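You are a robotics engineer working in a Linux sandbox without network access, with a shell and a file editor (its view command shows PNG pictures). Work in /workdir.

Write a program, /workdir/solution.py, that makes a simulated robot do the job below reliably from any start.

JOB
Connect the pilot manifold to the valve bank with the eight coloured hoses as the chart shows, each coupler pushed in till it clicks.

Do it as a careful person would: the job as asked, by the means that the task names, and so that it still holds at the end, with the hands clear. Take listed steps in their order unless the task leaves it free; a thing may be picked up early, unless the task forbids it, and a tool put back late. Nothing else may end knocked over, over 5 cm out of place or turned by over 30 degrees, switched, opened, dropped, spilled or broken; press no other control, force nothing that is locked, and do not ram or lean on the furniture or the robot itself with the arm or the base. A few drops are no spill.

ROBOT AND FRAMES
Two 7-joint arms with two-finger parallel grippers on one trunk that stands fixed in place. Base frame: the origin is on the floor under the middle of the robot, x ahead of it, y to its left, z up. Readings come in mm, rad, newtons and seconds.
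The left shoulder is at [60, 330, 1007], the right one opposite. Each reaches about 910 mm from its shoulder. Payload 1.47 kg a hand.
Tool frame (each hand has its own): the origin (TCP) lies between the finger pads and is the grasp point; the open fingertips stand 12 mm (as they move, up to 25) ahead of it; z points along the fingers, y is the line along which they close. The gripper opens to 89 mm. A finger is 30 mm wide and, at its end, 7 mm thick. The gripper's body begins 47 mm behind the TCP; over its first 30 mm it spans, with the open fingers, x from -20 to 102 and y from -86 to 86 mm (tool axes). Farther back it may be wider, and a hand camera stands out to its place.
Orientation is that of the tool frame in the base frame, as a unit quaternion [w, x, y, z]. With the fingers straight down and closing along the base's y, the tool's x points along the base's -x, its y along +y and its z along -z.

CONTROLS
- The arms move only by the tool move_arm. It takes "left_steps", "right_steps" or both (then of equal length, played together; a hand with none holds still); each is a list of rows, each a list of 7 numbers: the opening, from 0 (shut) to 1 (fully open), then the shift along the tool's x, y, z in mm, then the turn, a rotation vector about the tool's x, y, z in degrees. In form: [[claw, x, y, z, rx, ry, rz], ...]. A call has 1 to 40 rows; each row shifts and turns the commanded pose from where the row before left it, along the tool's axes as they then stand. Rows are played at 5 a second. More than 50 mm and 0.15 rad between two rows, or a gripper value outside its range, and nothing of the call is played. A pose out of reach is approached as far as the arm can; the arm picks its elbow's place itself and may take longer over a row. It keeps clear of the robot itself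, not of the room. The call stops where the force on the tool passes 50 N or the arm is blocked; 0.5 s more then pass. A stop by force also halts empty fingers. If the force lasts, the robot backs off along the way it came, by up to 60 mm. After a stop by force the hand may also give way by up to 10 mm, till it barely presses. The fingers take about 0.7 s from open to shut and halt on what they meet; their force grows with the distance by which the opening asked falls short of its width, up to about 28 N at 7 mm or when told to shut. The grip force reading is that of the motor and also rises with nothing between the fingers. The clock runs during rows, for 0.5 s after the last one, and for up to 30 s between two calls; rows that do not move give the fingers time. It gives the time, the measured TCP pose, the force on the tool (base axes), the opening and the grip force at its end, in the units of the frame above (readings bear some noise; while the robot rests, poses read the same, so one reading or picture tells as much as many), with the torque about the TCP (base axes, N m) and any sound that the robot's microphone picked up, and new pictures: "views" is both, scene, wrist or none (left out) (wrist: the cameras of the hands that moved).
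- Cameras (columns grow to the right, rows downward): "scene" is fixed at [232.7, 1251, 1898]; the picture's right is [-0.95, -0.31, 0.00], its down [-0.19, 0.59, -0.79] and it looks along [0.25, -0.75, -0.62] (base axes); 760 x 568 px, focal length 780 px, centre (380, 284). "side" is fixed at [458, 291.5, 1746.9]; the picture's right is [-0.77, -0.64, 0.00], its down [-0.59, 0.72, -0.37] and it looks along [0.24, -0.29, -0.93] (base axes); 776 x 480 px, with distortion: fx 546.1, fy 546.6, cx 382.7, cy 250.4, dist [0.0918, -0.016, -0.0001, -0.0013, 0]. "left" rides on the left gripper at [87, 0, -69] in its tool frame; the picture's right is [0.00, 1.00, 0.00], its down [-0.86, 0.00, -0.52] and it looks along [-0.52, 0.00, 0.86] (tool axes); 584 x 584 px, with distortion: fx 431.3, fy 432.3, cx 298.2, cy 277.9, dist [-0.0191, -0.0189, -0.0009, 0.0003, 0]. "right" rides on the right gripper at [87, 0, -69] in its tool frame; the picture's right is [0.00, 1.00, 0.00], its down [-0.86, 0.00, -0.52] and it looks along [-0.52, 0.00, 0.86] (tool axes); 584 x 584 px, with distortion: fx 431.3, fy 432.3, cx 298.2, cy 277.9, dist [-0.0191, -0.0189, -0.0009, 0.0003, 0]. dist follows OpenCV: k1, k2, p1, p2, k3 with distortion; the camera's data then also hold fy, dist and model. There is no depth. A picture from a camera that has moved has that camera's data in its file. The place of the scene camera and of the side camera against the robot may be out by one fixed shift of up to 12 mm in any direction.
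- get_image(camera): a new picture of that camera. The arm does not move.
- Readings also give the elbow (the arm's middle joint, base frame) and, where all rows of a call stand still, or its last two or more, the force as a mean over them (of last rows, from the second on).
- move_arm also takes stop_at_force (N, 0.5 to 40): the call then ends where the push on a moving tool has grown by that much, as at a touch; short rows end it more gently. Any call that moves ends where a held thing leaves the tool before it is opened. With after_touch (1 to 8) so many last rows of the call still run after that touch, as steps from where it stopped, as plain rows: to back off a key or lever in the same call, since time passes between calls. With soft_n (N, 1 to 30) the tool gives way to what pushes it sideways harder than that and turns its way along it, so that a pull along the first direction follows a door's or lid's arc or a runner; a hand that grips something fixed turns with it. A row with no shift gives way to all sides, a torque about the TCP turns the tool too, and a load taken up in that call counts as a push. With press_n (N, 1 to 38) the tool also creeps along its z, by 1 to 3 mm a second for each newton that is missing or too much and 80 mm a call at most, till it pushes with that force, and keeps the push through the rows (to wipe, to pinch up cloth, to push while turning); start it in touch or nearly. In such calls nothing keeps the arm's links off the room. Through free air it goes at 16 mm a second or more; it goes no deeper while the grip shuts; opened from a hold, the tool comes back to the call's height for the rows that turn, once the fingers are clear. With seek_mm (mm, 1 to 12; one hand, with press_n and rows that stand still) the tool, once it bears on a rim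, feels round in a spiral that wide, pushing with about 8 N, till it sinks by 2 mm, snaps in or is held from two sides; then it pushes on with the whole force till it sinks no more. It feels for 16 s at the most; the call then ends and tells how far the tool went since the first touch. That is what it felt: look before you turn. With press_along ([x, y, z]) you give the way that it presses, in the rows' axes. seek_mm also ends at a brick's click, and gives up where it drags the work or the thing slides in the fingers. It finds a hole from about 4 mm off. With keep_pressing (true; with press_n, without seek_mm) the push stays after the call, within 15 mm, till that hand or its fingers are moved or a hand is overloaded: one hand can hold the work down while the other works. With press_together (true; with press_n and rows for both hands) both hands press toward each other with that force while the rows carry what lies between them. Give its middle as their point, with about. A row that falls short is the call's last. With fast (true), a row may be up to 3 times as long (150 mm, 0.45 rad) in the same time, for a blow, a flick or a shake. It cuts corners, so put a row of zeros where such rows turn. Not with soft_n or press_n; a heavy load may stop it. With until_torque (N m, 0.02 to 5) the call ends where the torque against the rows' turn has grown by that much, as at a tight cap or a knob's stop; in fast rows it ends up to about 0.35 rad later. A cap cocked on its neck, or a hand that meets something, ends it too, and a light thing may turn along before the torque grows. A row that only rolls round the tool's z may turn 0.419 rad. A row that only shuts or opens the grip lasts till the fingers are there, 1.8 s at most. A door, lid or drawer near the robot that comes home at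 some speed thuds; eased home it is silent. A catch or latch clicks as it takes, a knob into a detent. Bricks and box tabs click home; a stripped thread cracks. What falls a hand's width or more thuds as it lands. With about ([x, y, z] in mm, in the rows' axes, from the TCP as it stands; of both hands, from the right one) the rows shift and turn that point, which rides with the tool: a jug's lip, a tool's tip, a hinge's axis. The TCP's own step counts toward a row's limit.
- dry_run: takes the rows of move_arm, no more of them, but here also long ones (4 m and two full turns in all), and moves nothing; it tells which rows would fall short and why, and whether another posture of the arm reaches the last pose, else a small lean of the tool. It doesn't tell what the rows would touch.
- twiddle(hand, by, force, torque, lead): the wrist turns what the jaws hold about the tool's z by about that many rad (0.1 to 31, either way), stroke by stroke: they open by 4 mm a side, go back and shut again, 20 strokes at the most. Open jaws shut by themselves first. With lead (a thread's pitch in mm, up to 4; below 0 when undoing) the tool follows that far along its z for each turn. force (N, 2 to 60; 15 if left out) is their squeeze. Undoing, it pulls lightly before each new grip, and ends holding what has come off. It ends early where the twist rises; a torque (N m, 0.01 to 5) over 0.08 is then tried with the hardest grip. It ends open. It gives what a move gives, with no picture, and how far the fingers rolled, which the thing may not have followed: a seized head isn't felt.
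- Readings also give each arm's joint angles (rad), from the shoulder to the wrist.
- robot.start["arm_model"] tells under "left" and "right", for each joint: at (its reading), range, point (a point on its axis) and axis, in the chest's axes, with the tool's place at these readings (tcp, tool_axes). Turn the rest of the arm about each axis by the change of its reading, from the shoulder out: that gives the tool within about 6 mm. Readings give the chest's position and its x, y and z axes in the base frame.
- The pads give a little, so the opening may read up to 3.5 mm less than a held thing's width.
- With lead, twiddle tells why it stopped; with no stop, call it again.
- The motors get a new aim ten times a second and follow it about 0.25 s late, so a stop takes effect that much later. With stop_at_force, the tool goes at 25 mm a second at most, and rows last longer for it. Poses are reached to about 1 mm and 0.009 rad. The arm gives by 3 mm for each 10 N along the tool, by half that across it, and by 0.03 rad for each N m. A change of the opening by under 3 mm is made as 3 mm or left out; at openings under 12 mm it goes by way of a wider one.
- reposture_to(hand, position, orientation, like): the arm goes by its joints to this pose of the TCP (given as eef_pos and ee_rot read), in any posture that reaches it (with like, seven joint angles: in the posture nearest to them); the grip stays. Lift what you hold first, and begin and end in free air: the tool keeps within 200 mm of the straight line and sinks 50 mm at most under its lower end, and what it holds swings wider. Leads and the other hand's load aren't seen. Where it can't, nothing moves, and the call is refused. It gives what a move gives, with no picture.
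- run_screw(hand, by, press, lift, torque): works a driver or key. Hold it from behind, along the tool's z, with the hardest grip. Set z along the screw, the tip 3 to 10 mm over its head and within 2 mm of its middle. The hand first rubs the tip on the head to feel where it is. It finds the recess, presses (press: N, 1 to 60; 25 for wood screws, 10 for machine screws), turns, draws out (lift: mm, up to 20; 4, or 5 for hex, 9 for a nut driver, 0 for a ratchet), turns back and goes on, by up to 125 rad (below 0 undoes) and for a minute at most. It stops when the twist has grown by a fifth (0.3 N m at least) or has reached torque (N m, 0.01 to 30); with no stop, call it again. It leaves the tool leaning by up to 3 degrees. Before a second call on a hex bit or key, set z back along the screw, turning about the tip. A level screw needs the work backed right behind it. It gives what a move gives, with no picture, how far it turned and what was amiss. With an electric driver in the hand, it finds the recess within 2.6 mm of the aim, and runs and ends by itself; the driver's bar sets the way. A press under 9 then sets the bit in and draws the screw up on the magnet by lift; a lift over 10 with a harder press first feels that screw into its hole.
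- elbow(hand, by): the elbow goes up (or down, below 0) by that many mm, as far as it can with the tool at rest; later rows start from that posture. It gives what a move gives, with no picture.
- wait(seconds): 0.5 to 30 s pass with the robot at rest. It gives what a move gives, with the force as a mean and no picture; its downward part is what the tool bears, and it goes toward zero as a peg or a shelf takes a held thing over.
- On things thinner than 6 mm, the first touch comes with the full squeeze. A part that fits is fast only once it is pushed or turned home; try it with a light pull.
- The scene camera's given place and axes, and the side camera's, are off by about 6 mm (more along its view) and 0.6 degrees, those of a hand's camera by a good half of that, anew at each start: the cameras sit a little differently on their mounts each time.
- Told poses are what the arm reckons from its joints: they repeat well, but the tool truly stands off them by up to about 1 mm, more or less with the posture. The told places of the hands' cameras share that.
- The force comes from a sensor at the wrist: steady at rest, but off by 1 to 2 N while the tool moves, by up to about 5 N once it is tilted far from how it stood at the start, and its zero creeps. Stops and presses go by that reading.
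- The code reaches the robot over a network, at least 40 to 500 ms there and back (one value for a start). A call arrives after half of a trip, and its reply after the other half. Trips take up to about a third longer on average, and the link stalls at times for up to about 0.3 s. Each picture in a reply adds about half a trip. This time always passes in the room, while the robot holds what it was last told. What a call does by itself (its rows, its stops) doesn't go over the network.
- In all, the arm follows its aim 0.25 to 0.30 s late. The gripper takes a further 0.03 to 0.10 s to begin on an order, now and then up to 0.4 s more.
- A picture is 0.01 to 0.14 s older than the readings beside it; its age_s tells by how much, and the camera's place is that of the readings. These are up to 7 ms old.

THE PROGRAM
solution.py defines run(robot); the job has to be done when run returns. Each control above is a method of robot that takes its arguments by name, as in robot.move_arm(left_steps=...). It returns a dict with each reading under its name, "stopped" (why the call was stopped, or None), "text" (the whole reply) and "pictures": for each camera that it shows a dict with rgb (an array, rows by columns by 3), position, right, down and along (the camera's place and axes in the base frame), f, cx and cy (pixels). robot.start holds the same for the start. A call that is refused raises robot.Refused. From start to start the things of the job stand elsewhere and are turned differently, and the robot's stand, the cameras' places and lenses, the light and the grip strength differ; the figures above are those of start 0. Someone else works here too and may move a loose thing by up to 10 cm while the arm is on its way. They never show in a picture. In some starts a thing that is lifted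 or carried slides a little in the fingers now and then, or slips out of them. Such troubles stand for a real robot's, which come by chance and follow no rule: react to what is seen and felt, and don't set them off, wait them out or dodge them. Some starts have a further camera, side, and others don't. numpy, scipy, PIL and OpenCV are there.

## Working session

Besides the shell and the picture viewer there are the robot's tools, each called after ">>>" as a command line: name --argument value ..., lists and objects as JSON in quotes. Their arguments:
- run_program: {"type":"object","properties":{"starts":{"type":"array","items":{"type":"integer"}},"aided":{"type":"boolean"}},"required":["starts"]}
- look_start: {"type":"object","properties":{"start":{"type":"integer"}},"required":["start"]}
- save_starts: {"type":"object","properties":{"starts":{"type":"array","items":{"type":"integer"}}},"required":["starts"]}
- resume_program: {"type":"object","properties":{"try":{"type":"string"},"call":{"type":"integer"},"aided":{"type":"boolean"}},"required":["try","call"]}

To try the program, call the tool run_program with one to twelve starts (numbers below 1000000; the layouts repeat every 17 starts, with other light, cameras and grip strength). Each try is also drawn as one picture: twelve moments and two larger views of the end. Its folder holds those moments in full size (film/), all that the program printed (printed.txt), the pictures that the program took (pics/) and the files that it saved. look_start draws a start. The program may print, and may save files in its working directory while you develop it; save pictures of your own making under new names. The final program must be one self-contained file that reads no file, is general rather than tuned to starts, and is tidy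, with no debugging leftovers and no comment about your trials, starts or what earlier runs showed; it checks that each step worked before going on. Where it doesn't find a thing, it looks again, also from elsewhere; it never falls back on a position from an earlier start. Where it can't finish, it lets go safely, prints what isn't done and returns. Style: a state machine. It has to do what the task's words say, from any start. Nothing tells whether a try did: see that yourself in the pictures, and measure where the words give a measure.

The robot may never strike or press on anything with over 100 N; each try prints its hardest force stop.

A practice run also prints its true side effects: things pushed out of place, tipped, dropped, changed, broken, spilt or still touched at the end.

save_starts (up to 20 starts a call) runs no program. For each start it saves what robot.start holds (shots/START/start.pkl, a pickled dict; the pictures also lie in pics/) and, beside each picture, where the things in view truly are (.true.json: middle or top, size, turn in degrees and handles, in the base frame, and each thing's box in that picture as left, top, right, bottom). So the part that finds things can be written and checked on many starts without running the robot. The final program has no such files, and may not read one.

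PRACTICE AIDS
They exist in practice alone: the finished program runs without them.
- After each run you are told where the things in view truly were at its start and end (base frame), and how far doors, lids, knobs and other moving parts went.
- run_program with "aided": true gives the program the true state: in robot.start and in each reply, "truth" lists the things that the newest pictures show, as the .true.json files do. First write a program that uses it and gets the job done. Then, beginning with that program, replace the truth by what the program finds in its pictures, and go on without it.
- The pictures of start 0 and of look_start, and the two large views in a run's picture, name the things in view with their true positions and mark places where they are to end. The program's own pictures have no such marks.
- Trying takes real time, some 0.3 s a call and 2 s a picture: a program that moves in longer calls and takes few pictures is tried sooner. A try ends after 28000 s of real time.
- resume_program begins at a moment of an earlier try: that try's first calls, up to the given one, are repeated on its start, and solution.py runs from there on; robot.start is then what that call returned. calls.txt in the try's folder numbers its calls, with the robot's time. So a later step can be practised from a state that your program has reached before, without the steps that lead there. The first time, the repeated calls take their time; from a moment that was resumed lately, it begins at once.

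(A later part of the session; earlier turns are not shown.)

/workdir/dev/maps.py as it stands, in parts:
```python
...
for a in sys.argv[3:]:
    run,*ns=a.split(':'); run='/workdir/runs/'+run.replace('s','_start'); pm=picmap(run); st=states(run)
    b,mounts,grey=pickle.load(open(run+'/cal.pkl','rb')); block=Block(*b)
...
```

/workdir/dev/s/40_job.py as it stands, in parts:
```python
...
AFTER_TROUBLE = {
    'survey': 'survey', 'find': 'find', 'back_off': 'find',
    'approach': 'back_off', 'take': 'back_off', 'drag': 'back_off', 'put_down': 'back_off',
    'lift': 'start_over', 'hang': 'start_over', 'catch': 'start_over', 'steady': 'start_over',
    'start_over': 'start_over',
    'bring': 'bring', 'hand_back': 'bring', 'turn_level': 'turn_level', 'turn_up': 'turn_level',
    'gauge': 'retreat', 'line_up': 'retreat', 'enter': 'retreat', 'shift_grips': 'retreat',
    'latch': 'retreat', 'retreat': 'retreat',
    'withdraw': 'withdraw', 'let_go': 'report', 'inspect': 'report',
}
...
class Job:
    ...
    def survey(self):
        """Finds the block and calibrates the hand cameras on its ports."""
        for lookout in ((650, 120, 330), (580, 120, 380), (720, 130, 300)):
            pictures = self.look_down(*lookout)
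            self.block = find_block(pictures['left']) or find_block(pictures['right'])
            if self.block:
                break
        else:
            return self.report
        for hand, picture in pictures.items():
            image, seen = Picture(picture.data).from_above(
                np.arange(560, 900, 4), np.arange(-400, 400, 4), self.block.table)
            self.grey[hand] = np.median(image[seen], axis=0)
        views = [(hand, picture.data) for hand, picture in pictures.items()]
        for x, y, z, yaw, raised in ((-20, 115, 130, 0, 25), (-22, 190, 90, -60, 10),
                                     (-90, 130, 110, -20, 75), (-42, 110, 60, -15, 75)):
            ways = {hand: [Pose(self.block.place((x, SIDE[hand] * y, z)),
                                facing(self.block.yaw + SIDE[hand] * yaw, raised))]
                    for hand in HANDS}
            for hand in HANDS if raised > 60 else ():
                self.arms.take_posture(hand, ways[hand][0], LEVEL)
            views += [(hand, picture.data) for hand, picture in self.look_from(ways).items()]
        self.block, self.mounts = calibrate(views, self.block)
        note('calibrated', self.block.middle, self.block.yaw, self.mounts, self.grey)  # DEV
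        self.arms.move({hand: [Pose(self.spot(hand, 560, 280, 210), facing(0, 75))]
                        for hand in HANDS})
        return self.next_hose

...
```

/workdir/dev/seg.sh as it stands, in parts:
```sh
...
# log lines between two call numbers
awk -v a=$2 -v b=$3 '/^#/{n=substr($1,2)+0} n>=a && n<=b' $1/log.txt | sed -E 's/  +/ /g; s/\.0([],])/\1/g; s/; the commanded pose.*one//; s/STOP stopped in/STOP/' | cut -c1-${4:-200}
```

>>> run_program --starts '[0,5,15,8]' --aided true

```text
start 0: the program ran to its end; ended at 1799 s after 762 calls; force stops 0; side effects: none; picture: runs/017_start0/film.png
truly, at the start (base frame, mm): red pilot hose middle [794.0, 72.0, 743.0]; red coupler middle [801.0, 319.0, 747.0], turned -9.0 degrees; red coupler middle [796.0, -175.0, 747.0], turned -4.0 degrees; blue pilot hose middle [611.0, -121.0, 743.0]; blue coupler middle [601.0, 127.0, 747.0], turned 2.0 degrees; blue coupler middle [622.0, -369.0, 747.0], turned 2.0 degrees; yellow pilot hose middle [862.0, 36.0, 743.0]; yellow coupler middle [871.0, 284.0, 747.0], turned -2.0 degrees; yellow coupler middle [854.0, -212.0, 747.0], turned -2.0 degrees; green pilot hose middle [539.0, -106.0, 743.0]; green coupler middle [539.0, 142.0, 747.0], turned 0.0 degrees; green coupler middle [538.0, -355.0, 747.0], turned 0.0 degrees; orange pilot hose middle [630.0, 45.0, 743.0]; orange coupler middle [630.0, 293.0, 747.0], turned 0.0 degrees; orange coupler middle [630.0, -203.0, 747.0], turned 0.0 degrees; white pilot hose middle [769.0, -42.0, 745.0]
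truly, at the end (base frame, mm): red pilot hose middle [742.0, 70.0, 926.0]; red coupler middle [724.0, 171.0, 803.0], turned 39.0 degrees; red coupler middle [727.0, -33.0, 803.0], turned -165.0 degrees; blue pilot hose middle [723.0, 16.0, 926.0]; blue coupler middle [724.0, 125.0, 803.0], turned 34.0 degrees; blue coupler middle [677.0, -79.0, 803.0], turned -169.0 degrees; yellow pilot hose middle [738.0, -24.0, 929.0]; yellow coupler middle [724.0, 79.0, 803.0], turned -19.0 degrees; yellow coupler middle [727.0, -125.0, 803.0], turned -101.0 degrees; green pilot hose middle [714.0, -75.0, 924.0]; green coupler middle [724.0, 33.0, 803.0], turned 130.0 degrees; green coupler middle [677.0, -171.0, 803.0], turned 75.0 degrees; orange pilot hose middle [693.0, 62.0, 927.0]; orange coupler middle [677.0, -33.0, 803.0], turned 137.0 degrees; orange coupler middle [680.0, 171.0, 803.0], turned 76.0 degrees; white pilot hose middle [689.0, -5.0, 922.0]
yellow, shift_grips: injected
purple, shift_grips: the coupler does not stand in its port before the left hand
purple, latch: injected
white, catch: this hose is wound round the one in hand
teal, latch: injected
orange, catch: injected
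white, enter: injected
All eight hoses are connected.

start 5: the program ran to its end; ended at 1599 s after 712 calls; force stops 0; side effects: none; picture: runs/017_start5/film.png
truly, at the start (base frame, mm): red pilot hose middle [779.0, 84.0, 743.0]; red coupler middle [757.0, 330.0, 747.0], turned -1.0 degrees; red coupler middle [801.0, -161.0, 747.0], turned -1.0 degrees; blue pilot hose middle [619.0, -121.0, 743.0]; blue coupler middle [636.0, 127.0, 747.0], turned -7.0 degrees; blue coupler middle [621.0, -370.0, 747.0], turned 3.0 degrees; yellow pilot hose middle [852.0, 56.0, 744.0]; yellow coupler middle [866.0, 304.0, 747.0], turned -2.0 degrees; yellow coupler middle [836.0, -190.0, 747.0], turned 3.0 degrees; green pilot hose middle [588.0, -33.0, 743.0]; green coupler middle [605.0, 214.0, 747.0], turned -11.0 degrees; green coupler middle [576.0, -282.0, 747.0], turned -4.0 degrees; orange pilot hose middle [642.0, 101.0, 743.0]; orange coupler middle [660.0, 349.0, 747.0], turned -4.0 degrees; orange coupler middle [624.0, -147.0, 747.0], turned -3.0 degrees; white pilot hose middle [852.0, -60.0, 744.0]
truly, at the end (base frame, mm): red pilot hose middle [740.0, 72.0, 926.0]; red coupler middle [724.0, 171.0, 803.0], turned 60.0 degrees; red coupler middle [727.0, -33.0, 803.0], turned -168.0 degrees; blue pilot hose middle [721.0, 8.0, 925.0]; blue coupler middle [724.0, 125.0, 803.0], turned 30.0 degrees; blue coupler middle [677.0, -79.0, 803.0], turned -173.0 degrees; yellow pilot hose middle [736.0, -27.0, 928.0]; yellow coupler middle [724.0, 79.0, 803.0], turned 11.0 degrees; yellow coupler middle [727.0, -125.0, 803.0], turned -165.0 degrees; green pilot hose middle [715.0, -71.0, 927.0]; green coupler middle [677.0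, -171.0, 803.0], turned 162.0 degrees; green coupler middle [724.0, 33.0, 803.0], turned 90.0 degrees; orange pilot hose middle [688.0, 72.0, 929.0]; orange coupler middle [680.0, 171.0, 803.0], turned -49.0 degrees; orange coupler middle [677.0, -33.0, 803.0], turned -101.0 degrees; white pilot hose middle [682.0, 10.0, 920.0]
None, survey: the left hand does not get to [ 650.  120. 1070.]
white, catch: this hose is wound round the one in hand
yellow, shift_grips: injected
green, lift: stopped in row 5 (right hand): the held thing left the tool; the commanded pose is now the measured one
purple, latch: injected
teal, latch: injected
teal, line_up: stopped in row 8 (right hand): the held thing left the tool; the commanded pose is now the measured one
orange, catch: injected
white, enter: injected
white, shift_grips: the coupler does not stand in its port before the right hand
All eight hoses are connected.

start 15: the program ran to its end; ended at 2806 s after 1138 calls; force stops 0; side effects: ph blue hose a on the floor; ph blue hose b on the floor; picture: runs/017_start15/film.png
truly, at the start (base frame, mm): red pilot hose middle [775.0, 58.0, 746.0]; red coupler middle [770.0, 306.0, 747.0], turned 4.0 degrees; red coupler middle [794.0, -189.0, 747.0], turned -167.0 degrees; blue pilot hose middle [618.0, -49.0, 745.0]; blue coupler middle [595.0, 196.0, 747.0], turned 4.0 degrees; blue coupler middle [625.0, -295.0, 747.0], turned 6.0 degrees; yellow pilot hose middle [865.0, 68.0, 743.0]; yellow coupler middle [870.0, 317.0, 747.0], turned -1.0 degrees; yellow coupler middle [861.0, -180.0, 747.0], turned -1.0 degrees; green pilot hose middle [545.0, -49.0, 743.0]; green coupler middle [533.0, 200.0, 747.0], turned 3.0 degrees; green coupler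 middle [557.0, -297.0, 747.0], turned 3.0 degrees; orange pilot hose middle [635.0, 59.0, 745.0]; orange coupler middle [611.0, 304.0, 747.0], turned 8.0 degrees; orange coupler middle [626.0, -188.0, 747.0], turned -5.0 degrees; white pilot hose middle [827.0, -48.0, 743.0]
truly, at the end (base frame, mm): red pilot hose middle [737.0, 71.0, 927.0]; red coupler middle [724.0, 171.0, 803.0], turned 117.0 degrees; red coupler middle [727.0, -33.0, 803.0], turned 137.0 degrees; blue pilot hose middle [495.0, 259.0, 3.0]; blue coupler middle [374.0, 85.0, 7.0], turned -180.0 degrees; blue coupler middle [705.0, 265.0, 7.0], turned 40.0 degrees; yellow pilot hose middle [732.0, -24.0, 929.0]; yellow coupler middle [724.0, 79.0, 803.0], turned 32.0 degrees; yellow coupler middle [727.0, -125.0, 803.0], turned -134.0 degrees; green pilot hose middle [708.0, -66.0, 928.0]; green coupler middle [677.0, -171.0, 803.0], turned 12.0 degrees; green coupler middle [724.0, 33.0, 803.0], turned -133.0 degrees; orange pilot hose middle [658.0, 75.0, 925.0]; orange coupler middle [680.0, 171.0, 803.0], turned -15.0 degrees; orange coupler middle [677.0, -33.0, 803.0], turned -106.0 degrees; white pilot hose middle [690.0, 326.0, 748.0]
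None, survey: the left hand does not get to [ 650.  120. 1070.]
yellow, shift_grips: injected
green, shift_grips: the coupler does not stand in its port before the left hand
purple, hand_back: stopped in row 11 (right hand): the arm was blocked; the commanded pose is now the measured one
purple, hand_back: stopped in row 11 (right hand): the arm was blocked; the commanded pose is now the measured one
purple, hand_back: stopped in row 11 (right hand): the arm was blocked; the commanded pose is now the measured one
purple, hand_back: stopped in row 11 (right hand): the arm was blocked; the commanded pose is now the measured one
purple, hand_back: stopped in row 11 (right hand): the arm was blocked; the commanded pose is now the measured one
purple, hand_back: stopped in row 11 (right hand): the arm was blocked; the commanded pose is now the measured one
purple, hand_back: stopped in row 11 (right hand): the arm was blocked; the commanded pose is now the measured one
purple, hand_back: stopped in row 11 (right hand): the arm was blocked; the commanded pose is now the measured one
purple, hand_back: stopped in row 11 (right hand): the arm was blocked; the commanded pose is now the measured one
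purple, hand_back: stopped in row 11 (right hand): the arm was blocked; the commanded pose is now the measured one
purple, hand_back: stopped in row 11 (right hand): the arm was blocked; the commanded pose is now the measured one
purple, hand_back: stopped in row 6 (right hand): the held thing left the tool; the commanded pose is now the measured one
purple, latch: injected
blue, shift_grips: the coupler does not stand in its port before the left hand
blue, shift_grips: the coupler does not stand in its port before the left hand
blue, start_over: stopped in row 11 (right hand): the held thing left the tool; the commanded pose is now the measured one
teal, latch: injected
orange, catch: injected
Not done: the blue hose from port 2 to SHAKER A.
Not done: the white hose from port 6 to STEER A.

start 8: the program ran to its end; ended at 1440 s after 634 calls; force stops 0; side effects: none; picture: runs/017_start8/film.png
truly, at the start (base frame, mm): red pilot hose middle [794.0, 63.0, 745.0]; red coupler middle [743.0, 304.0, 747.0], turned 5.0 degrees; red coupler middle [816.0, -179.0, 747.0], turned -11.0 degrees; blue pilot hose middle [588.0, -65.0, 743.0]; blue coupler middle [594.0, 183.0, 747.0], turned -1.0 degrees; blue coupler middle [583.0, -314.0, 747.0], turned -1.0 degrees; yellow pilot hose middle [883.0, -66.0, 743.0]; yellow coupler middle [899.0, 182.0, 747.0], turned -4.0 degrees; yellow coupler middle [868.0, -314.0, 747.0], turned -4.0 degrees; green pilot hose middle [538.0, -27.0, 743.0]; green coupler middle [544.0, 221.0, 747.0], turned -1.0 degrees; green coupler middle [532.0, -276.0, 747.0], turned -1.0 degrees; orange pilot hose middle [624.0, 24.0, 743.0]; orange coupler middle [629.0, 273.0, 747.0], turned -1.0 degrees; orange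 coupler middle [619.0, -224.0, 747.0], turned -1.0 degrees; white pilot hose middle [771.0, -150.0, 743.0]
truly, at the end (base frame, mm): red pilot hose middle [739.0, 70.0, 927.0]; red coupler middle [724.0, 171.0, 803.0], turned 38.0 degrees; red coupler middle [727.0, -33.0, 803.0], turned -159.0 degrees; blue pilot hose middle [722.0, 12.0, 926.0]; blue coupler middle [724.0, 125.0, 803.0], turned 38.0 degrees; blue coupler middle [677.0, -79.0, 803.0], turned -169.0 degrees; yellow pilot hose middle [736.0, -23.0, 929.0]; yellow coupler middle [724.0, 79.0, 803.0], turned 36.0 degrees; yellow coupler middle [727.0, -125.0, 803.0], turned -113.0 degrees; green pilot hose middle [716.0, -69.0, 925.0]; green coupler middle [724.0, 33.0, 803.0], turned 78.0 degrees; green coupler middle [677.0, -171.0, 803.0], turned 176.0 degrees; orange pilot hose middle [684.0, 63.0, 929.0]; orange coupler middle [677.0, -33.0, 803.0], turned 138.0 degrees; orange coupler middle [680.0, 171.0, 803.0], turned 71.0 degrees; white pilot hose middle [681.0, -8.0, 923.0]
yellow, shift_grips: injected
purple, shift_grips: the coupler does not stand in its port before the left hand
purple, latch: injected
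teal, latch: injected
orange, catch: injected
white, enter: injected
All eight hoses are connected.
```

```bash
cd /workdir && cat > dev/flow.py <<'E'
import sys,re
# flow.py RUN : one line per hose with its states, call numbers and notable values
for run in sys.argv[1:]:
    run='/workdir/runs/'+run.replace('s','_start'); n=0; out=[]; print('==',run[-11:])
    quiet={'approach','take','bring','turn_level','line_up','shift_grips','latch','withdraw','hang','enter','gauge','catch','back_off'}
    for l in open(run+'/log.txt'):
        w=l.split()
        if l.startswith('#'):
            n=int(w[0][1:])
            if 'thud' in l: out.append('THUD')
            if 'pop' in l: out.append('POP')
        elif w[0]=='STATE':
            if w[1]=='next_hose':
                print(' '.join(out)); out=[]
            elif w[1]=='find': out.append(f'[{w[2]}#{n+1}]')
            elif w[1] not in quiet: out.append(f'{w[1]}#{n+1}' if w[1] not in('lift','drag') else w[1])
        elif w[0]=='hanging': out.append('q'+w[-1])
        elif w[0]=='held':
            v=re.findall(r'-?\d+\.?\d*',l); out.append(f'{w[1][0]}({float(v[0]):.0f},{float(v[2]):.0f},p{float(v[3]):.0f})')
        elif w[0]=='sought':
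            v=re.findall(r'-?\d+\.?\d*',l); out.append(f'seek{w[1][0]}({float(v[0]):.0f},{float(v[1]):.0f},{float(v[2]):.0f})')
        elif w[0]=='TROUBLE': out.append(f'!#{n}:'+' '.join(w[1:])[-38:].replace('the commanded pose is now the measured one','').replace(' ','_') if 'commanded' not in l else f'!#{n}:'+l.split(': ')[1].split(';')[0].replace(' ','_'))
        elif w[0]=='INJECT': out.append('INJ:'+w[2])
        elif w[0]=='OFF': out.append(f'OFF#{n}{w[1][0]}({float(w[2]):.0f},{float(w[3]):.0f})')
    print(' '.join(out))
E
python3 dev/flow.py 017s0 017s5 017s15 017s8
```

```text
== /017_start0
survey#1
[red#19] drag [red#33] lift INJ:shake q0.59 INJ:askew l(-6,24,p-0) r(-4,19,p1) turn_up#60 hand_back#64 steady#66 q0.53 l(-6,24,p0) r(-5,21,p4)
[yellow#94] drag [yellow#109] lift q0.63 l(-6,30,p-6) r(-4,22,p1) INJ:retreat !#134:injected retreat#135 l(-6,30,p-5) r(-4,22,p1)
[green#155] lift q-0.36 steady#176 q0.49 INJ:askew l(-8,20,p-0) r(-4,26,p-4) turn_up#189 hand_back#193 start_over#195 put_down#197 [green#200] lift q0.55 l(-7,24,p-2) r(-6,20,p4) seekr(-1,0,1)
[purple#241] lift q0.45 l(-6,24,p-1) r(-6,23,p3) seekl(-2,2,-2) OFF#275l(10,1) !#276:stand_in_its_port_before_the_left_hand retreat#277 r(-7,23,p3) turn_up#282 hand_back#286 OFF#286l(8,1) steady#288 OFF#288l(7,1) OFF#292l(7,1) q0.0 steady#294 q0.18 steady#300 OFF#304l(6,1) q0.13 start_over#306 OFF#307l(15,2) put_down#308 [purple#311] drag [purple#322] drag [purple#330] lift q0.09 steady#345 q0.44 l(-7,22,p-0) r(-5,21,p-0) INJ:retreat !#371:injected retreat#372 POP l(-8,18,p1) r(-6,17,p0)
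[blue#400] lift q0.51 INJ:drop THUD l(-7,19,p2) turn_up#431 hand_back#435 steady#437 q0.55 l(-7,19,p2) r(-5,20,p2)
[teal#465] drag [teal#479] lift q0.55 !#493:is_hose_is_wound_round_the_one_in_hand start_over#494 put_down#496 [white#499] lift put_down#508 THUD [teal#511] lift q0.5 l(-7,20,p1) r(-4,18,p-9) turn_up#533 hand_back#537 steady#539 q0.55 l(-7,20,p1) r(-5,18,p1) INJ:retreat !#564:injected retreat#565 l(-6,18,p0) r(-6,17,p1)
[orange#599] lift INJ:drop THUD !#620:injected start_over#621 [orange#624] lift q0.58 l(-6,24,p-2) r(-5,20,p2) seekr(-2,1,1)
[white#665] lift q0.44 l(-8,20,p0) r(-6,21,p-0) INJ:drop !#697:injected retreat#698 l(-8,20,p0) r(5,22,p-4) turn_up#701 hand_back#705 steady#707 q0.52 l(-8,20,p1) r(6,17,p1) turn_up#720 hand_back#724 steady#726 q0.53 l(-8,20,p0) r(-7,17,p-2) seekl(-0,0,-2) seekr(-2,0,1)
inspect#756 report#763
== /017_start5
survey#1 OFF#4l(335,115) !#4:and_does_not_get_to_[_650._120._1070.] survey#5
[red#20] lift INJ:shake q0.63 INJ:askew l(-6,23,p-1) r(-3,24,p9) turn_up#53 hand_back#57 steady#59 q0.52 l(-6,20,p-1) r(-3,24,p9)
[yellow#87] drag [yellow#102] lift q0.62 !#116:is_hose_is_wound_round_the_one_in_hand start_over#117 put_down#119 [white#122] drag [white#133] lift put_down#139 [yellow#142] lift q0.59 l(-6,23,p-1) r(-6,24,p2) INJ:retreat !#167:injected retreat#168 l(-6,23,p-1) r(-6,24,p3)
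[green#188] lift q0.22 steady#209 q0.46 INJ:askew l(-6,23,p1) r(-7,24,p2) turn_up#222 hand_back#226 start_over#228 put_down#230 [green#233] lift !#241:the_held_thing_left_the_tool start_over#242 [green#245] lift q0.43 l(-6,20,p0) r(-6,24,p2)
[purple#282] lift q0.5 l(-5,24,p-0) r(-5,20,p1) INJ:retreat !#323:injected retreat#324 POP l(-6,18,p-1) r(-5,16,p1) seekr(-0,-0,0)
[blue#353] lift q0.51 INJ:drop THUD l(-6,23,p-0) turn_up#384 hand_back#388 steady#390 q0.54 l(-6,23,p0) r(-4,21,p3) seekr(-0,-0,0)
[teal#419] drag [teal#433] lift q0.43 l(-7,25,p-1) r(-6,23,p1) INJ:retreat !#467:injected retreat#468 l(-5,18,p1) r(-5,16,p1) !#487:the_held_thing_left_the_tool retreat#488 l(-5,18,p0) turn_up#493 hand_back#497 steady#499 q0.55 l(-5,18,p0) r(-5,17,p2)
[orange#530] lift INJ:drop THUD !#551:injected start_over#552 [orange#555] lift q0.56 l(-5,23,p-1) r(-4,21,p3) seekr(-0,-0,1)
[white#596] lift q0.39 l(-5,22,p-1) r(-6,21,p-6) INJ:drop !#628:injected retreat#629 l(-5,22,p-1) r(-12,24,p-14) turn_up#632 hand_back#636 steady#638 q0.46 l(-5,22,p-2) r(-4,14,p-3) seekr(-1,-1,1) OFF#660r(8,1) !#661:tand_in_its_port_before_the_right_hand retreat#662 l(-7,17,p-1) r(-20,13,p4) turn_up#671 hand_back#675 steady#677 OFF#677r(9,1) q0.35 l(-6,18,p-1) r(-4,15,p-4) seekr(-2,-1,2)
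inspect#706 report#713
== 017_start15
survey#1 OFF#4l(362,118) !#4:and_does_not_get_to_[_650._120._1070.] survey#5
[red#20] drag [red#35] lift INJ:shake q0.55 INJ:askew l(-4,24,p-1) r(-7,21,p-1) turn_up#62 hand_back#66 steady#68 q0.53 l(-6,19,p-1) r(-7,21,p-1) seekl(-0,0,1)
[yellow#97] drag [yellow#112] lift q0.54 l(-6,19,p1) r(-7,23,p-2) INJ:retreat !#137:injected retreat#138 l(-7,19,p1) r(-7,23,p-2)
[green#158] lift q0.48 INJ:askew l(-6,19,p-2) r(-6,24,p2) turn_up#186 hand_back#190 start_over#192 put_down#194 [green#197] lift q0.45 l(-8,20,p-1) r(-6,27,p-1) seekl(-1,3,-0) OFF#228l(8,1) !#229:stand_in_its_port_before_the_left_hand retreat#230 l(-28,18,p3) r(-6,27,p0) turn_up#235 hand_back#239 steady#241 q0.47 l(-6,19,p-0) r(-6,28,p-0) seekl(-1,1,1)
[purple#270] lift q0.13 steady#291 q0.48 THUD r(-5,20,p1) turn_up#304 hand_back#308 !#308:the_arm_was_blocked OFF#309r(10,2) OFF#309l(6,1) r(-4,20,p-23) turn_up#314 hand_back#318 !#318:the_arm_was_blocked OFF#319r(9,1) OFF#319l(7,1) r(-3,20,p-27) turn_up#324 hand_back#328 !#328:the_arm_was_blocked OFF#329r(9,2) OFF#329l(7,1) r(-3,20,p-27) turn_up#334 hand_back#338 !#338:the_arm_was_blocked OFF#339r(10,1) r(-3,20,p-27) turn_up#344 hand_back#348 !#348:the_arm_was_blocked OFF#349r(8,2) r(-2,20,p-28) turn_up#354 hand_back#358 !#358:the_arm_was_blocked OFF#359r(9,2) r(-2,20,p-27) turn_up#364 hand_back#368 !#368:the_arm_was_blocked OFF#369r(9,1) r(-2,20,p-28) turn_up#374 hand_back#378 !#378:the_arm_was_blocked OFF#379r(9,1) r(-3,22,p-30) turn_up#384 hand_back#388 !#388:the_arm_was_blocked OFF#389r(9,1) r(-3,22,p-31) turn_up#394 hand_back#398 !#398:the_arm_was_blocked OFF#399r(8,1) r(-2,22,p-31) turn_up#404 hand_back#408 !#408:the_arm_was_blocked OFF#409r(9,1) r(-3,23,p-34) turn_up#414 hand_back#418 THUD !#418:the_held_thing_left_the_tool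 turn_up#424 hand_back#428 start_over#430 put_down#432 [purple#435] drag [purple#446] lift q0.45 l(-3,23,p0) r(-5,20,p4) seekl(-2,1,-0) INJ:retreat !#482:injected retreat#483 POP l(-6,18,p0) r(-7,16,p3) seekr(-1,-0,-0)
[blue#512] lift q0.53 INJ:drop THUD l(-5,22,p-0) turn_up#543 hand_back#547 steady#549 q0.53 l(-5,22,p0) r(-4,19,p2) seekl(0,0,1) !#569:stand_in_its_port_before_the_left_hand retreat#570 l(-30,16,p-0) r(-5,19,p2) turn_up#575 hand_back#579 OFF#579l(8,1) steady#581 OFF#581l(16,1) q0.52 l(-6,20,p-0) r(-4,20,p2) seekl(-2,3,-0) OFF#600l(9,1) !#601:stand_in_its_port_before_the_left_hand retreat#602 r(-4,19,p3) turn_up#607 hand_back#611 OFF#611l(9,1) steady#613 OFF#613l(8,1) OFF#617l(7,1) q-0.73 steady#619 q-0.37 steady#625 OFF#629l(6,1) q0.0 start_over#631 THUD !#632:the_held_thing_left_the_tool start_over#633 THUD [blue#636] [blue#642] [blue#645] [blue#648] give_up#648
[teal#648] lift q0.47 l(-6,24,p-1) r(-6,20,p5) seekl(-1,0,0) seekr(3,1,-0) OFF#683r(7,1) INJ:retreat !#684:injected retreat#685 l(-5,18,p0) r(-14,19,p-10) turn_up#701 hand_back#705 steady#707 q0.53 l(-4,18,p1) r(-5,19,p1) seekr(2,0,-0)
[orange#739] lift INJ:drop THUD !#760:injected start_over#761 [orange#764] lift q0.53 l(-3,28,p0) r(-6,22,p1)
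[white#804] drag [white#819] [white#825] lift q-0.01 steady#842 q0.24 steady#848 q0.28 start_over#854 put_down#856 [white#859] lift q0.16 steady#877 q0.09 steady#883 q0.21 start_over#889 put_down#891 [white#894] lift q0.16 steady#912 q0.25 steady#918 q0.23 start_over#924 put_down#926 [white#929] lift q0.08 steady#947 q0.16 steady#953 q0.42 l(-8,18,p-4) r(-3,25,p-6) turn_up#966 hand_back#970 steady#972 q0.05 steady#978 q0.08 steady#984 q0.02 start_over#990 put_down#992 [white#995] lift q0.02 steady#1013 q0.24 steady#1019 q0.18 start_over#1025 put_down#1027 [white#1030] lift q-0.14 steady#1048 q0.22 steady#1054 q0.18 start_over#1060 put_down#1062 [white#1065] lift q0.11 steady#1083 q0.29 steady#1089 q0.1 start_over#1095 put_down#1097 [white#1100] lift q0.14 steady#1118 q0.28 steady#1124 q0.12 start_over#1130 put_down#1132 [white#1135] give_up#1135
inspect#1135 report#1139
== /017_start8
survey#1
[red#19] lift INJ:shake q0.53 INJ:askew l(-5,23,p-0) r(-3,17,p2) turn_up#52 hand_back#56 steady#58 q0.55 l(-6,22,p1) r(-3,18,p3)
[yellow#86] drag [yellow#101] lift q0.56 l(-5,21,p3) r(-6,23,p-0) seekr(-3,2,-1) INJ:retreat !#127:injected retreat#128 l(-5,20,p3) r(-4,25,p-0) seekl(-1,-0,-0) seekr(-1,1,-0)
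[green#150] lift q0.48 INJ:askew l(-6,20,p-0) r(-6,23,p0) turn_up#178 hand_back#182 start_over#184 put_down#186 [green#189] lift q0.48 l(-7,22,p-0) r(-6,23,p-1) seekr(-3,2,-1) OFF#223r(6,1)
[purple#230] lift q0.5 l(-5,23,p-0) r(-6,20,p-0) seekl(-0,2,-2) OFF#264l(10,1) !#265:stand_in_its_port_before_the_left_hand retreat#266 r(-6,21,p-1) turn_up#271 hand_back#275 OFF#275l(8,1) steady#277 OFF#277l(16,1) q0.47 l(-5,18,p1) r(-6,20,p-0) INJ:retreat !#303:injected retreat#304 POP l(-8,17,p-1) r(-5,17,p1)
[blue#332] lift q0.5 INJ:drop THUD l(-6,22,p1) turn_up#363 hand_back#367 steady#369 q0.54 l(-6,22,p1) r(-6,21,p2) seekl(-0,-0,0) seekr(-1,-0,0)
[teal#399] drag [teal#413] lift q0.52 l(-6,22,p1) r(-7,24,p-1) seekl(-0,1,-1) INJ:retreat !#448:injected retreat#449 l(-5,18,p-0) r(-6,18,p-0)
[orange#483] drag [orange#497] lift INJ:drop THUD !#512:injected start_over#513 [orange#516] lift q0.61 l(-6,24,p-0) r(-5,21,p-0)
[white#556] lift q0.49 l(-7,18,p-3) r(-7,23,p-2) INJ:drop !#588:injected retreat#589 l(-7,19,p-3) r(-13,26,p-7) turn_up#592 hand_back#596 steady#598 q0.41 l(-6,20,p-3) r(-7,19,p2) seekl(-2,0,0) seekr(-1,1,0)
inspect#628 report#635
```

```bash
cd /workdir && wc -l dev/s/*.py && cat dev/s/00_head.py dev/s/10_arms.py
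```

```text
  140 dev/s/00_head.py
  175 dev/s/10_arms.py
  292 dev/s/20_vision.py
  108 dev/s/30_plan.py
  560 dev/s/40_job.py
 1275 total
"""Connects the pilot manifold to the valve bank with the eight coloured hoses.

For each hose, one hand takes a coupler off the table and lets the hose hang, and the other hand
catches the second coupler. Both couplers are then set into their ports and pushed till they click.
Lengths are in mm, angles in degrees and forces in N.
"""
from collections import Counter, namedtuple
from contextlib import suppress

import cv2
import numpy as np
from scipy import ndimage
from scipy.optimize import least_squares, minimize
from scipy.spatial.transform import Rotation

# The chart, in an order that leaves the way to each port open: the far row before the near one.
CHART = {
    'red': ('1', 'BOOM B'),
    'yellow': ('3', 'STEER B'),
    'green': ('4', 'DRIVE A'),
    'purple': ('7', 'SHAKER B'),
    'blue': ('2', 'SHAKER A'),
    'teal': ('8', 'DRIVE B'),
    'orange': ('5', 'BOOM A'),
    'white': ('6', 'STEER A'),
}
HUES = {'red': 0, 'orange': 21, 'yellow': 52, 'green': 130, 'teal': 190, 'blue': 221, 'purple': 265}

# The port mouths, from the middle of the block that the manifold and the valve bank make up.
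PORTS = {str(i + 1): (22 if i < 4 else -22, 171 - 46 * (i % 4), 0) for i in range(8)}
PORTS.update({f'{valve} {row}': (25 if row == 'B' else -25, -33 - 46 * i, 0)
              for i, valve in enumerate(('BOOM', 'SHAKER', 'STEER', 'DRIVE')) for row in 'AB'})
PORT_HEIGHT = 49          # of the mouths over the table
TABLE_REACH = (200, 615)  # from the block's middle to the table's front edge and to its ends
BENCH_HEIGHT = 740        # rough height of the table, to begin the search with

# A coupler from its tip to its hose: each part's start and end along the axis, radius and surface.
METAL, SLEEVE, COLOURED, FRINGE = range(4)
COUPLER = ((-26.5, -14, 3.2, METAL), (-14, -7, 8.0, METAL), (-7, 14, 8.0, SLEEVE),
           (14, 15, 7.3, COLOURED), (15, 25.7, 3.8, METAL), (25.7, 36, 2.7, COLOURED))
TIP = 26.5                # from a coupler's middle to its tip
NIPPLE = 12.5             # how deep a coupler goes in
LYING = 7                 # height of a lying coupler's axis

HANDS = ('left', 'right')
SIDE = {'left': 1, 'right': -1}
OTHER = {'left': 'right', 'right': 'left'}
FULL_GAP = 89
FINGERTIP = 23            # how far the nearly shut fingers reach past the TCP
LEAN = 14                 # of the fingers to a held coupler; it keeps the wrist off the table

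# Joint angles typical of an arm that reaches down, in level from the front, and from the side.
FROM_ABOVE = (0, 0, 0, 2, 0, 1, 0)
LEVEL = (-0.55, 1.05, 1.0, 2.35, 0.02, -1.2, -0.8)
SIDEWAYS = (-0.4, 1.0, 0.3, 1.6, 1.4, 1.2, -2.4)

X, Y, Z = np.eye(3)
Pose = namedtuple('Pose', 'at axes')
Coupler = namedtuple('Coupler', 'middle axis')    # the axis points from the tip to the hose
Grasp = namedtuple('Grasp', 'hand pose gap square')   # square: fit to plug in, not just to drag


# ---------------------------------------------------------------------------------- geometry

def vec(*values):
    return np.array(values, float)


def unit(vector):
    return vector / np.linalg.norm(vector)


def turn(axis, degrees):
    return Rotation.from_rotvec(axis * np.radians(degrees)).as_matrix()


def heading(yaw):
    return turn(Z, yaw) @ X


def facing(yaw, raised):
    """Tool axes with the fingers raised from straight down toward a heading, the camera on top."""
    return turn(Z, yaw) @ turn(Y, -raised) @ np.diag([1.0, -1.0, -1.0])


def holding(axis, ahead):
    """Tool axes for holding a coupler along an axis, with the fingers coming along 'ahead'."""
    axis = unit(axis)
    ahead = unit(ahead - axis * (axis @ ahead))
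    return np.column_stack([axis, np.cross(ahead, axis), ahead]) @ turn(Y, -LEAN)


def shifted(pose, by):
    return Pose(pose.at + by, pose.axes)


def between(first, last, share):
    twist = Rotation.from_matrix(first.axes.T @ last.axes).as_rotvec()
    return Pose(first.at + (last.at - first.at) * share,
                first.axes @ Rotation.from_rotvec(twist * share).as_matrix())


def angle_between(first, last):
    return np.degrees(Rotation.from_matrix(first.axes.T @ last.axes).magnitude())


def alike(first, last, distance, angle):
    return np.linalg.norm(last.at - first.at) < distance and angle_between(first, last) < angle


def box_corners(low, high):
    return np.array([(x, y, z) for x in (low[0], high[0]) for y in (low[1], high[1])
                     for z in (low[2], high[2])], float)


class Block:
    """The manifold and the valve bank on their common base plate."""

    def __init__(self, x, y, z, yaw):
        self.middle, self.yaw, self.axes = vec(x, y, z), yaw, turn(Z, yaw)
        self.table = z - PORT_HEIGHT

    def place(self, points):
        return self.middle + np.asarray(points, float) @ self.axes.T

    def ports(self):
        return self.place(list(PORTS.values()))

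    def outline(self):
        plate = box_corners((-52, -240, -PORT_HEIGHT), (52, 220, -PORT_HEIGHT))
        return self.place(np.vstack([plate, box_corners((-50, -208, -8), (50, 200, 0))]))

    def distance(self, points, with_hoses):
        """How far points are from the block, or from it and the hoses that arch over it."""
        local = (points - self.middle) @ self.axes
        beyond = np.abs(local) - (45, 195, 240 if with_hoses else 0)
        beyond[local[:, 2] < 0, 2] = 0
        return np.linalg.norm(np.maximum(beyond, 0), axis=1)


# -------------------------------------------------------------------------------------- arms

class Trouble(Exception):
    """A step went wrong: a coupler slipped, or an arm was stopped or can't get there."""


class Refusal(Trouble):
    """The robot has not taken an order."""


def feels(options):
    """Whether a move is one that is meant to end at a touch."""
    return 'stop_at_force' in options or 'press_n' in options


class ArmModel:
    """The kinematics of one arm."""

    def __init__(self, start, hand):
        model = start['arm_model'][hand]
        chest, origin = np.array(start['chest axes'], float).T, vec(*start['chest position'])
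        self.zero = vec(*model['at'])
        self.low, self.high = (np.array(model['range']) + (0.08, -0.08)).T
        self.low[3] = 0.55    # the elbow stays a little bent
        self.points = np.array(model['point']) @ chest.T + origin
        self.axes = np.array([unit(vec(*axis)) for axis in model['axis']]) @ chest.T
        self.tool = Pose(chest @ model['tcp'] + origin,
                         Rotation.from_matrix(chest @ np.array(model['tool_axes']).T).as_matrix())

    def forward(self, angles):
        """The tool's pose, and a point and the axis of each joint."""
        turns = Rotation.from_rotvec(self.axes * (angles - self.zero)[:, None]).as_matrix()
        rotation, shift, points, axes = np.eye(3), np.zeros(3), [], []
        for point, axis, step in zip(self.points, self.axes, turns):
            points.append(rotation @ point + shift)
            axes.append(rotation @ axis)
            rotation = rotation @ step
            shift = points[-1] - rotation @ point
        tool = Pose(rotation @ self.tool.at + shift, rotation @ self.tool.axes)
        return tool, np.array(points), np.array(axes)

    def solve(self, pose, angles):
        """Joint angles for a pose near the given ones, or None. Without axes the wrist stays."""
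        angles = vec(*angles)
        for _ in range(60):
            tool, points, axes = self.forward(angles)
            error, slope = pose.at - tool.at, np.cross(axes, tool.at - points).T
            if pose.axes is None:
                slope[:, 4:] = 0
            else:
                error = np.r_[error, 200 * cv2.Rodrigues(pose.axes @ tool.axes.T)[0].ravel()]
                slope = np.vstack([slope, 200 * axes.T])
            size = np.linalg.norm(error)
            if size < 0.5:
                return angles
            for _ in range(2):
                damped = slope @ slope.T + 100 * np.eye(len(error))
                step = slope.T @ np.linalg.solve(damped, error * min(1, 80 / size))
                slope[:, np.where(step < 0, angles <= self.low, angles >= self.high)] = 0
            angles = np.clip(angles + step, self.low, self.high)
        return None


class Arms:
    """Moves both arms to poses in the base frame and keeps their latest readings."""

    def __init__(self, robot):
        self.robot, self.readings = robot, dict(robot.start)
        self.model = {hand: ArmModel(robot.start, hand) for hand in HANDS}
        self.opening = {hand: 1.0 for hand in HANDS}
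        self.heard = ''

    def pose(self, hand):
        w, x, y, z = self.readings[hand + '_ee_rot']
        axes = Rotation.from_quat([x, y, z, w]).as_matrix()
        return Pose(vec(*self.readings[hand + '_eef_pos']), axes)

    def angles(self, hand):
        return vec(*self.readings[hand + '_joint angles'])

    def gap(self, hand):
        return self.readings[hand + '_finger_gap']

    def holds_sleeve(self, hand):
        return self.opening[hand] == 0 and 12.5 < self.gap(hand) < 18.5

    def holds_something(self, hand):
        return self.opening[hand] == 0 and self.gap(hand) > 2.5

    def sounds(self):
        """What has been heard since this was last asked."""
        heard, self.heard = self.heard, ''
        return heard

    def call(self, control, **arguments):
        try:
            reply = getattr(self.robot, control)(**arguments)
        except self.robot.Refused as refusal:
            raise Refusal(f'{control} was refused: {refusal}') from None
        self.readings.update(reply)
        self.heard += str(reply.get('heard') or '')
        if reply.get('stopped') and not feels(arguments):
            raise Trouble(reply['stopped'])
        return reply

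    def play(self, paths, still=0, **options):
        """Plays each hand's poses, one to a row, and then some rows at rest."""
        steps = {}
        for hand, path in paths.items():
            rows = []
            for first, last in zip([self.pose(hand)] + path, path):
                twist = Rotation.from_matrix(first.axes.T @ last.axes).as_rotvec(degrees=True)
                rows.append(np.r_[self.opening[hand], (last.at - first.at) @ first.axes, twist])
            rows += [np.r_[self.opening[hand], np.zeros(6)]] * still
            steps[hand + '_steps'] = np.array(rows).tolist()
        count = len(rows)
        for first in range(0, count, 40):
            reply = self.call('move_arm', **{name: rows[first:first + 40]
                                             for name, rows in steps.items()},
                              **(options if first + 40 >= count else {}))
        return reply

    def move(self, ways, speed=200, **options):
        """Moves each hand straight from pose to pose along its way, the hands in step."""
        paths = {hand: [] for hand in ways}
        for goals in zip(*ways.values()):
            legs = {hand: (paths[hand][-1] if paths[hand] else self.pose(hand), goal)
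                    for hand, goal in zip(ways, goals)}
            rows = int(max(max(np.linalg.norm(last.at - first.at) * 5 / speed,
                               angle_between(first, last) / 8)
                           for first, last in legs.values())) + 1
            for hand, leg in legs.items():
                paths[hand] += [between(*leg, (row + 1) / rows) for row in range(rows)]
        reply = self.play(paths, **options)
        for hand, path in paths.items():
            off = np.linalg.norm(self.pose(hand).at - path[-1].at), angle_between(self.pose(hand), path[-1])  # DEV
            if not feels(options) and (off[0] > 6 or off[1] > 4): note('OFF', hand, *off)  # DEV
            if not feels(options) and not alike(self.pose(hand), path[-1], 20, 12):
                raise Trouble(f'the {hand} hand does not get to {path[-1].at.round()}')
        return reply

    def go(self, hand, *way, **options):
        return self.move({hand: way}, **options)

    def glide(self, hand, goal, seconds):
        """A move that starts and ends so softly that a hanging hose doesn't swing."""
        times = np.linspace(0, 1, round(5 * seconds) + 1)[1:]
        shares = times - np.sin(2 * np.pi * times) / (2 * np.pi)
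        self.play({hand: [between(self.pose(hand), goal, share) for share in shares]})

    def grip(self, hand, gap):
        self.opening[hand] = gap / FULL_GAP
        self.play({hand: []}, still=1)

    def take_posture(self, hand, goal, posture):
        """If the arm is far from a posture, changes to it while the tool goes straight to a pose."""
        model, first = self.model[hand], self.angles(hand)
        start, last = self.pose(hand), model.solve(goal, posture)
        if last is None:
            raise Trouble(f'the {hand} arm cannot reach {goal.at.round()}')
        if all(np.abs(last - first) < (1.1,) * 6 + (2.4,)):
            return
        for share in (1 / 3, 2 / 3):
            place = Pose(start.at + (goal.at - start.at) * share, None)
            angles = model.solve(place, first + (last - first) * share)
            if angles is not None:
                with suppress(Refusal):
                    self.reposture(hand, model.forward(angles)[0], angles)
        self.reposture(hand, goal, last)

    def reposture(self, hand, pose, angles):
        x, y, z, w = Rotation.from_matrix(pose.axes).as_quat().tolist()
        self.call('reposture_to', hand=hand, position=pose.at.tolist(), orientation=[w, x, y, z],
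                  like=angles.tolist())
```

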